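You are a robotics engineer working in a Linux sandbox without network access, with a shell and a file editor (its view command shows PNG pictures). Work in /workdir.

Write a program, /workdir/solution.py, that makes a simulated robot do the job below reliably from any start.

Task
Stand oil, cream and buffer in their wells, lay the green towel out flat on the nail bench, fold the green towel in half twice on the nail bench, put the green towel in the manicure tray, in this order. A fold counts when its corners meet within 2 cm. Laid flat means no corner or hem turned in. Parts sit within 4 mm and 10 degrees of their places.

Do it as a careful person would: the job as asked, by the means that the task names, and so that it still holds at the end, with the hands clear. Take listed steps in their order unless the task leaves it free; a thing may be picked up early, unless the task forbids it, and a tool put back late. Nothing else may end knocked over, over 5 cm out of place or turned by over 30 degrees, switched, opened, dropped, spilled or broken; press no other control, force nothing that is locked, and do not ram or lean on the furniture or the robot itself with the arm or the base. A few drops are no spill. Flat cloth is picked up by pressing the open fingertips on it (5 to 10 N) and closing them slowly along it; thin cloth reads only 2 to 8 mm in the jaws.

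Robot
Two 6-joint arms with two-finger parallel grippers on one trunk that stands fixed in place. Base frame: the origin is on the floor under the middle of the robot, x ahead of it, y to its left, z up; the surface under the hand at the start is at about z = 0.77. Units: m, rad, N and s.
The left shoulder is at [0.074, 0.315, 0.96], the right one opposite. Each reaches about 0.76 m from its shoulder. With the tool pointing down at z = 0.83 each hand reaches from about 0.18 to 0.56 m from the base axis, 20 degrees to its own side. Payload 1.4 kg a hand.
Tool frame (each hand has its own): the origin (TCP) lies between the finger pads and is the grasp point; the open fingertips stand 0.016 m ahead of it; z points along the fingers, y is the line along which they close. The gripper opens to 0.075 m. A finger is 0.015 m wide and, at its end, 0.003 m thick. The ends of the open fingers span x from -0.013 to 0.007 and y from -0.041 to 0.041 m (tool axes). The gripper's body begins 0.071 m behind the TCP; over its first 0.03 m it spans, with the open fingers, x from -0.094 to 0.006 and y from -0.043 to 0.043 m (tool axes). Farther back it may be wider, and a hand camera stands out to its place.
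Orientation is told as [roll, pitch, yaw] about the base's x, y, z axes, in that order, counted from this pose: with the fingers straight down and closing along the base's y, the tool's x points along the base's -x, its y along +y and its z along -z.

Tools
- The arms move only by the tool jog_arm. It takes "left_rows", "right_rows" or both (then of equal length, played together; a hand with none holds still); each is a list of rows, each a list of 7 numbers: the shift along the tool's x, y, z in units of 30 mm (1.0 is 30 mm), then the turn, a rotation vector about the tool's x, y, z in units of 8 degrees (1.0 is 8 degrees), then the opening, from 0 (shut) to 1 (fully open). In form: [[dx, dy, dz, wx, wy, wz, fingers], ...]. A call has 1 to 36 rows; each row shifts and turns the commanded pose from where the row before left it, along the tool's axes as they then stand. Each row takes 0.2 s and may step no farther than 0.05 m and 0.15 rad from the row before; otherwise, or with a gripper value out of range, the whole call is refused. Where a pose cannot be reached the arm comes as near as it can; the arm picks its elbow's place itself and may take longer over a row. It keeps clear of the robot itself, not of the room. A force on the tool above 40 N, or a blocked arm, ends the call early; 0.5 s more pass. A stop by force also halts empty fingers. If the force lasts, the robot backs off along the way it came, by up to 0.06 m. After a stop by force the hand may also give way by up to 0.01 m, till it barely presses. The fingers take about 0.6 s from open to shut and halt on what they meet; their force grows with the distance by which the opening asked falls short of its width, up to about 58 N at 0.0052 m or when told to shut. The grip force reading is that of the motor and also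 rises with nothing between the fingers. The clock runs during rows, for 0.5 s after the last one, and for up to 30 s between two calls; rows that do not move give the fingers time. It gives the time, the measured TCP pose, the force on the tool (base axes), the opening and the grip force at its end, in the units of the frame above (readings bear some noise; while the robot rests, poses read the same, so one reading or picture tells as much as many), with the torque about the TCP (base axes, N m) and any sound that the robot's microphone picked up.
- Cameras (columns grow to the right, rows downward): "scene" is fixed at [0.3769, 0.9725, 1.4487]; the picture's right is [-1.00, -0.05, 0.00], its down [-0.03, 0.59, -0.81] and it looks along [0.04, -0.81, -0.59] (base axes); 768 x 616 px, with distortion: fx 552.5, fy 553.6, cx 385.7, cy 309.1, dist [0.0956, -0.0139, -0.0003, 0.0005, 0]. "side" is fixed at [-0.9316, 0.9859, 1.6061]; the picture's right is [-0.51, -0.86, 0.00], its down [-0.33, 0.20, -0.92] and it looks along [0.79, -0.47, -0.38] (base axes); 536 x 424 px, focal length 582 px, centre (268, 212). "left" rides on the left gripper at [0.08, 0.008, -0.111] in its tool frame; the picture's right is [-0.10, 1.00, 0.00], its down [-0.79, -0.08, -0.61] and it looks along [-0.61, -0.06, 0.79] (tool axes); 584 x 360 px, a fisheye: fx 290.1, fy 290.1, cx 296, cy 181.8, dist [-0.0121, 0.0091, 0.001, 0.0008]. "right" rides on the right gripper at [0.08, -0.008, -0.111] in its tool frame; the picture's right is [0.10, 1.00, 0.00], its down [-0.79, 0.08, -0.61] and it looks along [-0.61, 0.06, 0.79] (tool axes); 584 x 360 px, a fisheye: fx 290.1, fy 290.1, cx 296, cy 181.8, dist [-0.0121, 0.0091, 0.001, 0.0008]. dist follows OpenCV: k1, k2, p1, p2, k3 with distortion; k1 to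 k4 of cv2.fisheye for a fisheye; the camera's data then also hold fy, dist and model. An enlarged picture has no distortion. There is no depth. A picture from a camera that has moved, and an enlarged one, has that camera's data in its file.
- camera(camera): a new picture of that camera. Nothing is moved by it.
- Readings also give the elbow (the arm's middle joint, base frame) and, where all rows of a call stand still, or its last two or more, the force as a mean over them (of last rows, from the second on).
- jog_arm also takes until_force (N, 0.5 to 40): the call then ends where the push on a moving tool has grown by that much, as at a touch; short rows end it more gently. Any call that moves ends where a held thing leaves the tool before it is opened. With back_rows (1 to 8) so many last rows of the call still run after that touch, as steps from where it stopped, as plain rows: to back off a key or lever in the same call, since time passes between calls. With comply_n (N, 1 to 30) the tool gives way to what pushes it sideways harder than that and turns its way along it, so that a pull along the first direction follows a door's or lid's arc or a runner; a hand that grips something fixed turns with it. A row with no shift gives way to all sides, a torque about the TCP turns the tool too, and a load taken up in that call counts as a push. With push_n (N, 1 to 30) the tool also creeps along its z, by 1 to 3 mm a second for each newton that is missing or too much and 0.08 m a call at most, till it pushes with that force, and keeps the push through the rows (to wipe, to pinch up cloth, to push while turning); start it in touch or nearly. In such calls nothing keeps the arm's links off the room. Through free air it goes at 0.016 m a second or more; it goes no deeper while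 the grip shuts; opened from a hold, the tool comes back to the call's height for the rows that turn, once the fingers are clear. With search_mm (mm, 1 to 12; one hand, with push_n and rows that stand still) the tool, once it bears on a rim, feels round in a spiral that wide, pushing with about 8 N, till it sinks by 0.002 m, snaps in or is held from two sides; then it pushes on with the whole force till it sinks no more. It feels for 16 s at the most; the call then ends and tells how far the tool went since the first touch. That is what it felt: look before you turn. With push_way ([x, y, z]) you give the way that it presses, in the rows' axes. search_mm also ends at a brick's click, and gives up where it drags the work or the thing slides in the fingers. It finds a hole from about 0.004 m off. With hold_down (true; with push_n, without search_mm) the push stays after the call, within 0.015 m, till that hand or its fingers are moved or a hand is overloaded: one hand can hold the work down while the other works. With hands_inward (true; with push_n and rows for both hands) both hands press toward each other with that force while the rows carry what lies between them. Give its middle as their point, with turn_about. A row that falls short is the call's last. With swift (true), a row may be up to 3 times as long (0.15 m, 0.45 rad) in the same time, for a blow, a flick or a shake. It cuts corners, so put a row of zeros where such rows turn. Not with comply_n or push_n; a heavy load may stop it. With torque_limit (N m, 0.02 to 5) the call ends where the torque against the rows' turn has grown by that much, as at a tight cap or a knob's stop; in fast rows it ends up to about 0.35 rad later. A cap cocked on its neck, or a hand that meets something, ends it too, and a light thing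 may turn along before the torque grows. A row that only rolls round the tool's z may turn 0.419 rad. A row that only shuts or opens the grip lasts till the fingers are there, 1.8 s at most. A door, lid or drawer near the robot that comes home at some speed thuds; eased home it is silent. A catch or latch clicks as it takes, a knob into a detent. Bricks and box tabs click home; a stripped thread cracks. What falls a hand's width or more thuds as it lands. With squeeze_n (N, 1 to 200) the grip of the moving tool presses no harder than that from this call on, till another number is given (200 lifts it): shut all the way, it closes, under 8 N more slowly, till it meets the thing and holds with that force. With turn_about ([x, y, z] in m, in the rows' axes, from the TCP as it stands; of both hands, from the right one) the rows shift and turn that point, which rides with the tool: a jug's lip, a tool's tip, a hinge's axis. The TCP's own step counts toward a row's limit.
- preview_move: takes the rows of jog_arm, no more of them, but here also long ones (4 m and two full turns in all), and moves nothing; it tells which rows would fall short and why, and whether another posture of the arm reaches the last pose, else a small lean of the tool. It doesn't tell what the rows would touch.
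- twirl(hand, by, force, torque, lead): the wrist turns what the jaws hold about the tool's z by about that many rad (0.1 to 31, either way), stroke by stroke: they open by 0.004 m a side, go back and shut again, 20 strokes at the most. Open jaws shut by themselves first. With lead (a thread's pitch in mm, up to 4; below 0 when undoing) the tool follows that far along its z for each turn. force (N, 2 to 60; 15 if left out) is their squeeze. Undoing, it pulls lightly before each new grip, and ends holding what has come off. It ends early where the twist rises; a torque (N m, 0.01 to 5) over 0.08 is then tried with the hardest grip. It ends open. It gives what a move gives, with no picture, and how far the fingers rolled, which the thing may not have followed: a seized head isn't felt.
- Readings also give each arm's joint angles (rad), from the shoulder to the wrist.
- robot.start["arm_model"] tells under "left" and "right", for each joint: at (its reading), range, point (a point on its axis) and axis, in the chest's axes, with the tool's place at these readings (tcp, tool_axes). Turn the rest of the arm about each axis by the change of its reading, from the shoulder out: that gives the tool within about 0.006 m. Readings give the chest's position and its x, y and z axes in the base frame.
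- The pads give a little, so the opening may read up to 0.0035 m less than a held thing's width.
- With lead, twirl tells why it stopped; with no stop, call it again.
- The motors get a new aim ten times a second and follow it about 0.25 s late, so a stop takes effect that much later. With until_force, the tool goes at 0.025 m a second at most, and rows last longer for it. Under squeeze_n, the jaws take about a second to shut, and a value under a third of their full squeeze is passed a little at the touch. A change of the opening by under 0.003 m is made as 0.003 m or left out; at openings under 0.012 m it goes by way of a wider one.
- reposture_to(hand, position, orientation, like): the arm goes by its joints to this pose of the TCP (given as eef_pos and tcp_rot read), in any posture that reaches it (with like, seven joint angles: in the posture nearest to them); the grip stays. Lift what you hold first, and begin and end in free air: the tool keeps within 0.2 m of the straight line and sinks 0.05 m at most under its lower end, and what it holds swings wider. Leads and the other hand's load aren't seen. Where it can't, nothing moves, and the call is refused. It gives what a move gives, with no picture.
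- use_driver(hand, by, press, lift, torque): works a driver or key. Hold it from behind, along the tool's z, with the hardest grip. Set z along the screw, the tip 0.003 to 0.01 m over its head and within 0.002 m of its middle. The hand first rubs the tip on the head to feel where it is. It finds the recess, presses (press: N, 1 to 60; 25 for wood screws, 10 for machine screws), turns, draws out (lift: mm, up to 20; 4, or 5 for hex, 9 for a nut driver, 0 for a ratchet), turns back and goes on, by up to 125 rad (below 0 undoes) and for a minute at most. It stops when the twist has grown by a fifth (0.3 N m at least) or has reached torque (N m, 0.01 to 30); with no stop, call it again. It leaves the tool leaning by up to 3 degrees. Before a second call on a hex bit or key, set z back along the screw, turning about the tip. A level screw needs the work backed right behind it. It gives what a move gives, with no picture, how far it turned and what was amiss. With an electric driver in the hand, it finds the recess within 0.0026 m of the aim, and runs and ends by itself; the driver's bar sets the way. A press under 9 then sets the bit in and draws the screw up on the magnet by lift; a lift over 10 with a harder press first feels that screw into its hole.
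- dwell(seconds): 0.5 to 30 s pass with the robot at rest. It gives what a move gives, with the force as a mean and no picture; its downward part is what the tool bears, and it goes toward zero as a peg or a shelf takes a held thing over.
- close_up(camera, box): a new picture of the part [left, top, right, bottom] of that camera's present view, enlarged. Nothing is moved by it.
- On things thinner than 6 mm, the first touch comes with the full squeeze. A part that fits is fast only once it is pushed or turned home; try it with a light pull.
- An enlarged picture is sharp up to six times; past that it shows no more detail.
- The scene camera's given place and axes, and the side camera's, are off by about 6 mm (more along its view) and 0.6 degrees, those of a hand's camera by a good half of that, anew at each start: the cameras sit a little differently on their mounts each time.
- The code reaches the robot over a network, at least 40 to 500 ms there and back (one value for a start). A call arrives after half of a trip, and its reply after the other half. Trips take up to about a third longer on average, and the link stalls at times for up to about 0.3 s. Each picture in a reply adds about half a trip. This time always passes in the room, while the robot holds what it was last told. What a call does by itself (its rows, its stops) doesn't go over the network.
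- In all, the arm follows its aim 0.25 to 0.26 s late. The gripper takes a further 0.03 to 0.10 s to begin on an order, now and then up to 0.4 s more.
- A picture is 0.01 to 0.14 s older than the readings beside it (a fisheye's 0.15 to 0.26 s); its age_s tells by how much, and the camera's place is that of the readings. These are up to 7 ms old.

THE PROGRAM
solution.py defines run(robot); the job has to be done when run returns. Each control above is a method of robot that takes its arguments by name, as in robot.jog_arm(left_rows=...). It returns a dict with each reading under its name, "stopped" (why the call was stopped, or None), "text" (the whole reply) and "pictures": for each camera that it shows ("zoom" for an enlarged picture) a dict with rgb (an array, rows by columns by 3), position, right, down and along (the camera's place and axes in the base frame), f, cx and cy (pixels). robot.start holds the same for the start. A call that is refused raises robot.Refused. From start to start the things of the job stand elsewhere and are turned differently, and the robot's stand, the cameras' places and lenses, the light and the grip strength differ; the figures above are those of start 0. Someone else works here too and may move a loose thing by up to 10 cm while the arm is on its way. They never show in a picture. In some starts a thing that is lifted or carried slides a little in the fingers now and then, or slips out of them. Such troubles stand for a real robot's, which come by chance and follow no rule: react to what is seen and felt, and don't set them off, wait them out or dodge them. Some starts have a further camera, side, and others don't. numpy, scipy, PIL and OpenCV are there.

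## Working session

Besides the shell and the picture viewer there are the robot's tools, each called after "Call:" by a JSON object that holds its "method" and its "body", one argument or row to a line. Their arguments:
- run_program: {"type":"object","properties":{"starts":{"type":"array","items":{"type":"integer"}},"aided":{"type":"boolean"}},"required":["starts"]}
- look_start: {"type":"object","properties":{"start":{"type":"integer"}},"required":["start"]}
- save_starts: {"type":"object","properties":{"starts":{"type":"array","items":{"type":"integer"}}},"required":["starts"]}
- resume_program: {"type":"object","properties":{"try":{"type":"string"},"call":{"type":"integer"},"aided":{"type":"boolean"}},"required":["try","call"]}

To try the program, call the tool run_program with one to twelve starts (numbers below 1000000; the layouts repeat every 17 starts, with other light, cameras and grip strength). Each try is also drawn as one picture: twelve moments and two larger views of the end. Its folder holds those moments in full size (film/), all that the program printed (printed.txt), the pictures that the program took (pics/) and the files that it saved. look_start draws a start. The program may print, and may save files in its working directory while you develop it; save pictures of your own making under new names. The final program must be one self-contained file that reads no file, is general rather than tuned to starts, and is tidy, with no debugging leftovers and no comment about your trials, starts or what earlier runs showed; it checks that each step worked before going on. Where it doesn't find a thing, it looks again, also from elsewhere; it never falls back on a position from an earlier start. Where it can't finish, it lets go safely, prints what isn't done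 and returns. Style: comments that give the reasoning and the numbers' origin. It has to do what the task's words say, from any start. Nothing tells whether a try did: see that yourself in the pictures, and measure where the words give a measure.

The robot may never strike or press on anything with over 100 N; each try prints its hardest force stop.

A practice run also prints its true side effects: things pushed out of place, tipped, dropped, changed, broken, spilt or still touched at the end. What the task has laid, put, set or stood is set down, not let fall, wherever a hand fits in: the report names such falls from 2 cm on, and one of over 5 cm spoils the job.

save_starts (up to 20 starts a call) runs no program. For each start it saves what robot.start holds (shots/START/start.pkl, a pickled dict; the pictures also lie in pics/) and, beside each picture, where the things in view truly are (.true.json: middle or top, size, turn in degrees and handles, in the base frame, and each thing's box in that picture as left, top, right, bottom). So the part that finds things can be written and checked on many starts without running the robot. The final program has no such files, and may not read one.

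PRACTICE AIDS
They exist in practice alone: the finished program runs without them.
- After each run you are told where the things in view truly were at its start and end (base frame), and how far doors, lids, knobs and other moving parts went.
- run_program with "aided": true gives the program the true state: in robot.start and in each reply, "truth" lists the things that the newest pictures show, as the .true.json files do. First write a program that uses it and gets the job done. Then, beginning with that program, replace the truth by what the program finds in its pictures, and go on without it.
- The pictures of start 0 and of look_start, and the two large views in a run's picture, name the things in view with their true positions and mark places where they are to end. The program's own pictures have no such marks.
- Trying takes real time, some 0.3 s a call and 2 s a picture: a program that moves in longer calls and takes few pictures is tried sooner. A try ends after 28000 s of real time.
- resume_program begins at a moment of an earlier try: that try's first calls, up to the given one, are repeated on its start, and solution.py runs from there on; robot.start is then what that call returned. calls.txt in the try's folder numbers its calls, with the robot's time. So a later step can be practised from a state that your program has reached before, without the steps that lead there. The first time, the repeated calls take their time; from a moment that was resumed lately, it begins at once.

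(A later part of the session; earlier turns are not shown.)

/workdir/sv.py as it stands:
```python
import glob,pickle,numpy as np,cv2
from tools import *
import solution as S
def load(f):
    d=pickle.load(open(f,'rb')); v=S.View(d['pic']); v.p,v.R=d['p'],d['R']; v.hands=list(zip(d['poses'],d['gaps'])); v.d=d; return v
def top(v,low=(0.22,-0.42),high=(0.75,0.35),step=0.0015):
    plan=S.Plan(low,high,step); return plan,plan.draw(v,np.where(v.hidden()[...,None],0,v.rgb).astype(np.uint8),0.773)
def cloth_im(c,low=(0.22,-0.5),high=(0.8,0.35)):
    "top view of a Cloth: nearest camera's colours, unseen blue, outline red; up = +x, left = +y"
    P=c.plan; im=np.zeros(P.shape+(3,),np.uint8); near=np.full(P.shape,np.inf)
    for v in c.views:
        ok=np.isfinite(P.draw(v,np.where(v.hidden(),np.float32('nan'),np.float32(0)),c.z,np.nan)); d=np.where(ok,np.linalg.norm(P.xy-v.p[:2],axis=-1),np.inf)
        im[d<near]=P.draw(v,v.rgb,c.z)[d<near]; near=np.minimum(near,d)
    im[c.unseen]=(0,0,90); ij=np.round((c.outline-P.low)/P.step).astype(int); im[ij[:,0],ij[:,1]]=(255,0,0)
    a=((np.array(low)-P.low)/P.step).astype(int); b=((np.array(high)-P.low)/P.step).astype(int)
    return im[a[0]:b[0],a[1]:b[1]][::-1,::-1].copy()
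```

```bash
cd /workdir; ls runs | tail -60 | tr '\n' ' '
```

```text
012_start10 012_start2 013_start0 013_start1 013_start10 013_start2 014_start10 014_start27 015_start0 015_start1 015_start10 015_start12 015_start2 015_start3 016_start1 016_start10 016_start15 016_start2 017_start1 017_start10 017_start12 017_start15 017_start2 017_start3 018_start0 018_start1 018_start10 018_start12 018_start15 018_start2 018_start3 018_start8 019_start12 020_start12 021_start12 022_start12 023_start12 024_start12 025_start12 026_start12 027_start12 028_start12 029_start12 030_start12 031_start12 032_start12 033_start12 034_start12 035_start12 036_start17 036_start20 036_start22 036_start31 036_start32 036_start44 037_start17 037_start20 037_start31 037_start32 037_start44 
```

```bash
cd /workdir; cat big.py; cat lg.py; for s in 17 20 32 31; do echo == $s; grep -n -A40 'checkpoint flat' runs/037_start$s/log.txt | grep -E 'centre|true|hangs|down|folded|start|mid|goal| fold|shut|LOST' | cut -c1-330 | head -24; done
```

```text
"big.py cols width file...: raw pictures, larger"
import sys
from sv import *
ims=[]; W=int(sys.argv[2])
for pat in sys.argv[3:]:
  for f in sorted(glob.glob('runs/'+pat+'*.pkl')):
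    v=load(f); t=v.d['towel']; z=W/v.rgb.shape[1]; im=cv2.resize(v.rgb,None,fx=z,fy=z,interpolation=cv2.INTER_AREA if z<1 else cv2.INTER_CUBIC)
    if t:
        C=np.array(t['own_corners'])@v.d['gauge'][0].T+v.d['gauge'][1]
        for k,q in enumerate(v.project(C)*z): cv2.putText(im,str(k),(int(q[0])-3,int(q[1])+4),0,0.4,(255,0,0),1)
    cv2.putText(im,f[5:-4],(4,14),0,0.45,(255,255,0),1); ims.append(im[:int(W*0.85)])
save(grid(ims,int(sys.argv[1])),'a.png'); print(len(ims))
import sys,re,glob
def short(l):
    l=re.sub(r'np\.(float|int)64\((.*?)\)',r'\2',l.rstrip()); l=re.sub(r'array\((.*?)\)',r'\1',l)
    l=re.sub(r"\{'box.*",'',l)
    if not FULL: l=re.sub(r'\[\[.*?\]\] ','',l)
    l=re.sub(r' +',' ',l); return l
FULL='-f' in sys.argv
a=[x for x in sys.argv[1:] if x!='-f']
pat=a[2] if len(a)>2 else '.'
for s in a[1].split(','):
  for f in sorted(glob.glob('runs/%s_start%s/log.txt'%(a[0],s))):
    print('==',f[5:-8])
    for l in open(f):
        if re.search(pat,l): l=short(l).split(' ',3 if l[0]==' ' else 2); print(l[1] if l[0]=='' else l[0],l[-1][:230])
== 17
158- 666.4 3174 #352  true -0.9 272.1
160- 666.4 3174 #352  centre left [-2.4 -0. ] inset 36.8 width 271.6
161- 666.4 3178 #353  true 3.8 267.0
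163- 666.4 3178 #353  centre right [-7.4 -0. ] inset 38.8 width 256.4
166- 683.8 3266 #359  shut left [ 5.7  0.  -1.5] 3.6 
167- 683.8 3266 #359  shut right [ 4.4 -1.1 -6.4] 3.8 
169- 689.6 3310 #361  hangs [np.float64(3.6), np.float64(3.6)] [array([528.5,  28.8, 935.6]), array([ 528.6, -309.8,  936. ])] [21, 3] [[518, -342, 58], [513, 67, 45], [544, 65, 53], [525, -348, 57]] open 0.12 top 0.960
170- 693.2 3337 #362  down [array([346.3,  30.5, 779.6]), array([ 342.1, -306.1,  780.8])] [[445, -340, 3], [456, 76, 3], [464, 69, 7], [461, -345, 6]] open 0.48 top 0.801
171- 700.8 3376 #367 folded once [425.5 147.7] fill 0.88 pairs 03:[-16, 5, -3] 12:[-9, 8, -4] [[445, -340, 3], [463, 74, 3], [472, 66, 7], [461, -345, 6]] open 0.50 top 0.790
172- 710.9 3408 #370  start [473.2  70.7] [-411.3    2.9   -4.8 -415.8] [ -8.8 -10.   -0.7   7.3] lean 14
174- 721.6 3460 #376  shut right [  0.1 -22.5  -1.7] 8.4 
176- 726.4 3497 #378  mid 8.0 held [47.1 63. ] [[448, -330, 3], [428, -161, 83], [451, -160, 101], [465, -335, 6]] open 0.31 top 0.887
177- 726.4 3501 #379  goal [ 463.1 -339.4] [  8.9 176.1 178.9   4.5] [-15.6 -43.3 -20.4   1.6]
178- 730.7 3536 #380  down 8.0 [ 2.9 -0.1 16.3] [[446, -336, 3], [436, -293, 31], [458, -304, 47], [462, -342, 6]] open 0.26 top 0.835
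180- 739.6 3577 #386 folded twice [212.7 138.2] fill 0.94 pairs 01:[2, 0, -27] 02:[-5, 17, -12] 03:[-16, 6, -3] 12:[-7, 17, 15] 13:[-18, 6, 24] 23:[-11, -11, 9] [[444, -337, 3], [442, -337, 30], [449, -354, 15], [460, -343, 6]] open 0.27 top 0.805
183- 751.4 3617 #390  fold [0.4 4. ] lean 14
185- 760.9 3658 #395  shut left [ 13.7 -31.6  15.4] 8.8 
186- 760.9 3658 #395 LOST a pose is out of the left arm's reach
187- 787.7 3759 #403 folded twice [210.  133.8] fill 0.95 pairs 01:[1, -3, -27] 02:[-4, 18, -12] 03:[-15, 7, -3] 12:[-5, 21, 15] 13:[-16, 10, 24] 23:[-11, -11, 9] [[443, -342, 3], [442, -339, 30], [447, -360, 15], [458, -349, 6]] open 0.26 top 0.804
189- 799.4 3790 #407  fold [0.2 1. ] lean 17
191- 809.1 3832 #412  shut left [ 12.1 -30.5  17.3] 8.6 
192- 809.1 3832 #412 LOST a pose is out of the left arm's reach
193- 825.8 3891 #420 folded twice [208.5 134.6] fill 0.96 pairs 01:[-1, -7, -27] 02:[0, 17, -13] 03:[-15, 9, -3] 12:[1, 24, 14] 13:[-14, 16, 24] 23:[-15, -8, 10] [[437, -350, 3], [438, -343, 30], [437, -367, 16], [452, -359, 6]] open 0.27 top 0.808
195- 837.8 3928 #424  fold [1.3 4.3] lean 21
== 20
118- 493.9 2148 #266  true 2.4 274.0
120- 493.9 2148 #266  centre left [-7.5  0.1] inset 35.0 width 280.5
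121- 493.9 2152 #267  true 0.8 272.1
123- 493.9 2152 #267  centre right [ 0.9 -0. ] inset 29.8 width 271.4
126- 519.9 2283 #273  shut left [12.9 -5.3  6.6] 3.8 
127- 519.9 2283 #273  shut right [ 7.6  0.2 -2.3] 4.3 
128- 519.9 2283 #273 LOST a pose is out of the left arm's reach
130- 530.9 2330 #282 LOST the towel no longer lies flat
134- 540.1 2362 #290  hem left true off 5.5 pinch [ 28.5 -30.3] moved [-3.7  3.7]
135- 540.1 2365 #291  hem right true off 2.9 pinch [28.5 30.7] moved [9.  4.5]
138- 552.5 2421 #297  shut left [ 4.5 -0.2  4.2] 3.9 
139- 552.5 2421 #297  shut right [ 7.4 -0.9 -2.6] 4.1 
142- 558.0 2466 #299  hangs in 348.6 [61, 60] [[713, -335, 24], [705, 79, 9], [701, 83, 211], [698, -322, 214]] open 0.14 top 1.013
143- 562.5 2503 #300  down [array([436.5,  51.5, 779.1]), array([ 444.8, -295. ,  777.5])] [[668, -329, 3], [666, 87, 3], [425, 85, 3], [435, -326, 3]] open 0.93 top 0.796
147- 576.8 2557 #310  true 2.2 275.1
149- 576.8 2557 #310  centre left [-6.5 -0.1] inset 35.0 width 279.3
150- 576.8 2560 #311  true -0.2 271.0
152- 576.8 2560 #311  centre right [2. 0.] inset 28.7 width 266.3
155- 595.2 2647 #317  shut left [ 9.  -4.4  6.3] 3.9 
156- 595.2 2647 #317  shut right [11.4 -1.7 -2.1] 3.9 
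158- 599.6 2678 #319  hangs [np.float64(3.8), np.float64(3.9)] [array([574.2,  31.2, 920.1]), array([ 575.9, -306.2,  930.9])] [27, 9] [[582, -352, 63], [597, 59, 42], [586, 76, 31], [568, -335, 49]] open 0.16 top 0.949
159- 603.1 2698 #320  down [array([399.9,  28.4, 787.1]), array([ 394.2, -307.7,  781.4])] [[494, -355, 4], [506, 61, 8], [501, 77, 3], [505, -337, 8]] open 0.46 top 0.801
160- 610.1 2728 #325 folded once [429.8 144.8] fill 0.88 pairs 03:[-13, -19, -3] 12:[4, -16, 5] [[496, -354, 5], [506, 61, 8], [502, 77, 3], [508, -335, 8]] open 0.51 top 0.793
161- 619.2 2750 #328  start [508.3  78.7] [-432.8  -17.5   -1.7 -413.2] [ 1.9 -1.5 -6.2 14.1] lean 17
== 32
147- 676.1 3085 #293  true -0.5 277.0
149- 676.1 3085 #293  centre left [-3.4  0.1] inset 36.8 width 276.7
150- 676.1 3090 #294  true -2.7 267.2
152- 676.1 3090 #294  centre right [-0.7  0. ] inset 32.8 width 267.3
155- 690.1 3149 #300  shut left [ 3.4 -0.5  0.3] 4.0 
156- 690.1 3149 #300  shut right [ 4.2 -3.  -1.6] 4.0 
158- 695.0 3193 #302  hangs [np.float64(4.0), np.float64(4.0)] [array([484. ,  31.4, 931.9]), array([ 482.6, -310. ,  932. ])] [14, 0] [[518, -345, 67], [501, 61, 61], [458, 73, 54], [459, -335, 53]] open 0.17 top 0.952
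159- 698.8 3226 #303  down [array([296.2,  32.4, 780. ]), array([ 294.5, -309.9,  784.4])] [[396, -355, 5], [403, 62, 8], [398, 78, 3], [394, -337, 3]] open 0.45 top 0.801
160- 712.0 3295 #308 folded once [429.5 147.4] fill 0.90 pairs 03:[2, -18, 2] 12:[4, -16, 5] [[397, -355, 5], [409, 60, 8], [405, 76, 3], [395, -337, 3]] open 0.50 top 0.795
161- 723.5 3326 #311  start [410.5  78.2] [-433.4  -18.2   -2.3 -415.4] [-2.8 -1.3 -5.7 -5.3] lean 14
163- 735.9 3382 #317  shut right [  2.1 -20.3   2.3] 8.0 
165- 741.1 3421 #319  mid 7.0 held [43.9 62.5] [[398, -344, 6], [393, -167, 112], [381, -157, 76], [396, -326, 3]] open 0.32 top 0.884
166- 741.1 3427 #320  goal [ 399.5 -345.7] [  1.7 178.5 189.2  19.6] [ -2.  -11.4 -23.7  -4.4]
167- 746.1 3460 #321  down 7.0 [ 0.7 -1.  17.4] [[396, -353, 6], [395, -333, 42], [382, -298, 29], [395, -335, 3]] open 0.25 top 0.821
169- 756.0 3502 #327 folded twice [217.1 143.2] fill 0.95 pairs 01:[2, -4, -11] 02:[8, -2, -15] 03:[0, -19, 2] 12:[6, 2, -4] 13:[-2, -15, 13] 23:[-8, -17, 17] [[394, -357, 5], [392, -353, 16], [386, -355, 20], [394, -338, 3]] open 0.26 top 0.800
172- 768.3 3539 #331  fold [ -1.5 -11.7] lean 3
174- 779.7 3600 #336  shut left [  5.8 -35.9  12.8] 10.1 
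175- 779.7 3600 #336 LOST a pose is out of the left arm's reach
176- 798.3 3674 #344 folded twice [212.7 142. ] fill 0.94 pairs 01:[1, -4, -11] 02:[8, -2, -15] 03:[-2, -18, 2] 12:[7, 2, -4] 13:[-3, -14, 13] 23:[-10, -16, 17] [[386, -368, 5], [385, -364, 16], [378, -366, 20], [388, -350, 3]] open 0.25 top 0.806
178- 812.6 3707 #348  fold [ -3.  -13.5] lean 9
180- 824.0 3750 #353  shut left [  3.1 -27.9  11.7] 9.3 
181- 824.0 3750 #353 LOST a pose is out of the left arm's reach
182- 857.6 3903 #361 folded twice [211.1 141.6] fill 0.95 pairs 01:[1, -4, -10] 02:[8, -4, -15] 03:[-3, -18, 3] 12:[7, 0, -5] 13:[-4, -14, 13] 23:[-11, -14, 18] [[383, -372, 6], [382, -368, 16], [375, -368, 21], [386, -354, 3]] open 0.26 top 0.807
184- 871.5 3943 #365  fold [ -3.7 -13.2] lean 11
== 31
154- 664.0 3276 #327  true -0.3 274.0
156- 664.0 3276 #327  centre left [-5.2 -0. ] inset 34.8 width 283.5
157- 664.0 3280 #328  true -2.2 274.2
159- 664.0 3280 #328  centre right [-6.9 -0.1] inset 31.6 width 260.3
162- 676.2 3334 #334  shut left [ 2.9 -2.   6.6] 4.4 
163- 676.2 3334 #334  shut right [ 4.2 -3.  -6.4] 4.2 
165- 681.5 3381 #336  hangs [np.float64(4.2), np.float64(4.2)] [array([535.4,  29.1, 934.3]), array([ 535.2, -310.4,  934.8])] [25, 6] [[533, -349, 54], [542, 60, 57], [512, 72, 44], [526, -328, 52]] open 0.16 top 0.957
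166- 685.1 3408 #337  down [array([354.3,  33.2, 783.7]), array([ 350.6, -307.9,  781. ])] [[464, -341, 9], [456, 70, 9], [462, 81, 3], [450, -333, 3]] open 0.48 top 0.803
167- 697.9 3475 #342 folded once [427.4 147.5] fill 0.89 pairs 03:[12, -9, 5] 12:[-6, -10, 6] [[462, -342, 8], [469, 66, 9], [475, 76, 3], [450, -333, 3]] open 0.51 top 0.791
168- 707.6 3498 #345  start [475.3  72.5] [-415.1   -7.1    3.  -406.4] [  0.2  -6.5  -0.7 -12. ] lean 14
170- 718.5 3540 #351  shut right [  1.4 -20.6  -1.5] 8.4 
172- 723.3 3575 #353  mid 7.6 held [43.8 60.7] [[460, -334, 9], [439, -163, 134], [448, -150, 83], [450, -326, 4]] open 0.31 top 0.904
173- 723.3 3579 #354  goal [ 464.5 -335.9] [  1.5 171.9 185.1   9.2] [ -4.2 -31.3 -22.6 -14.4]
174- 727.8 3610 #355  down 6.2 [ 0.7 -1.2 16. ] [[458, -337, 10], [436, -328, 63], [444, -283, 39], [449, -329, 4]] open 0.25 top 0.833
176- 736.9 3652 #361 folded twice [214.5 143.8] fill 0.93 pairs 01:[15, 15, -10] 02:[5, 2, -11] 03:[9, -8, 6] 12:[-10, -13, -1] 13:[-6, -23, 16] 23:[4, -10, 17] [[458, -337, 9], [443, -352, 19], [453, -339, 20], [449, -329, 3]] open 0.27 top 0.803
179- 748.4 3687 #365  fold [-0.  -0.4] lean 17
181- 759.2 3735 #370  shut left [ 12.5 -36.9  19.3] 9.6 
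182- 759.2 3735 #370 LOST a pose is out of the left arm's reach
183- 776.2 3796 #378 folded twice [212.3 142. ] fill 0.94 pairs 01:[17, 13, -10] 02:[4, 0, -12] 03:[9, -9, 6] 12:[-13, -13, -2] 13:[-8, -22, 16] 23:[5, -9, 18] [[458, -353, 9], [441, -366, 19], [454, -353, 21], [449, -344, 3]] open 0.26 top 0.803
185- 787.9 3826 #382  fold [-0.2 -1.2] lean 23
187- 797.8 3878 #387  shut left [ 11.4 -34.4  18.7] 8.8 
188- 797.8 3878 #387 LOST a pose is out of the left arm's reach
189- 815.6 3957 #395 folded twice [214.  139.6] fill 0.94 pairs 01:[17, 10, -10] 02:[3, -4, -13] 03:[8, -11, 6] 12:[-14, -14, -3] 13:[-9, -21, 16] 23:[5, -7, 19] [[456, -371, 9], [439, -381, 19], [453, -367, 22], [448, -360, 3]] open 0.27 top 0.803
191- 827.6 3991 #399  fold [-0.4 -1.4] lean 29
```

```bash
cd /workdir; ls runs/037_start20 | grep -E 's08|s09' | tr '\n' ' '; python3 big.py 2 800 '037_start20/s085' '037_start20/s086' '037_start20/s087' '037_start17/s090' '037_start17/s091' '037_start17/s092'
```

```text
s080_survey.pkl s081_first_fold.pkl s082_first_fold.pkl s083_survey.pkl s084_survey.pkl s085_second_fold.pkl s086_second_fold.pkl s087_survey.pkl s088_survey.pkl s089_track_tray.pkl s090_into_tray.pkl s091_survey.pkl s092_survey.pkl s093_track_tray.pkl s094_into_tray.pkl s095_survey.pkl s096_survey.pkl s097_track_tray.pkl s098_into_tray.pkl 6
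```

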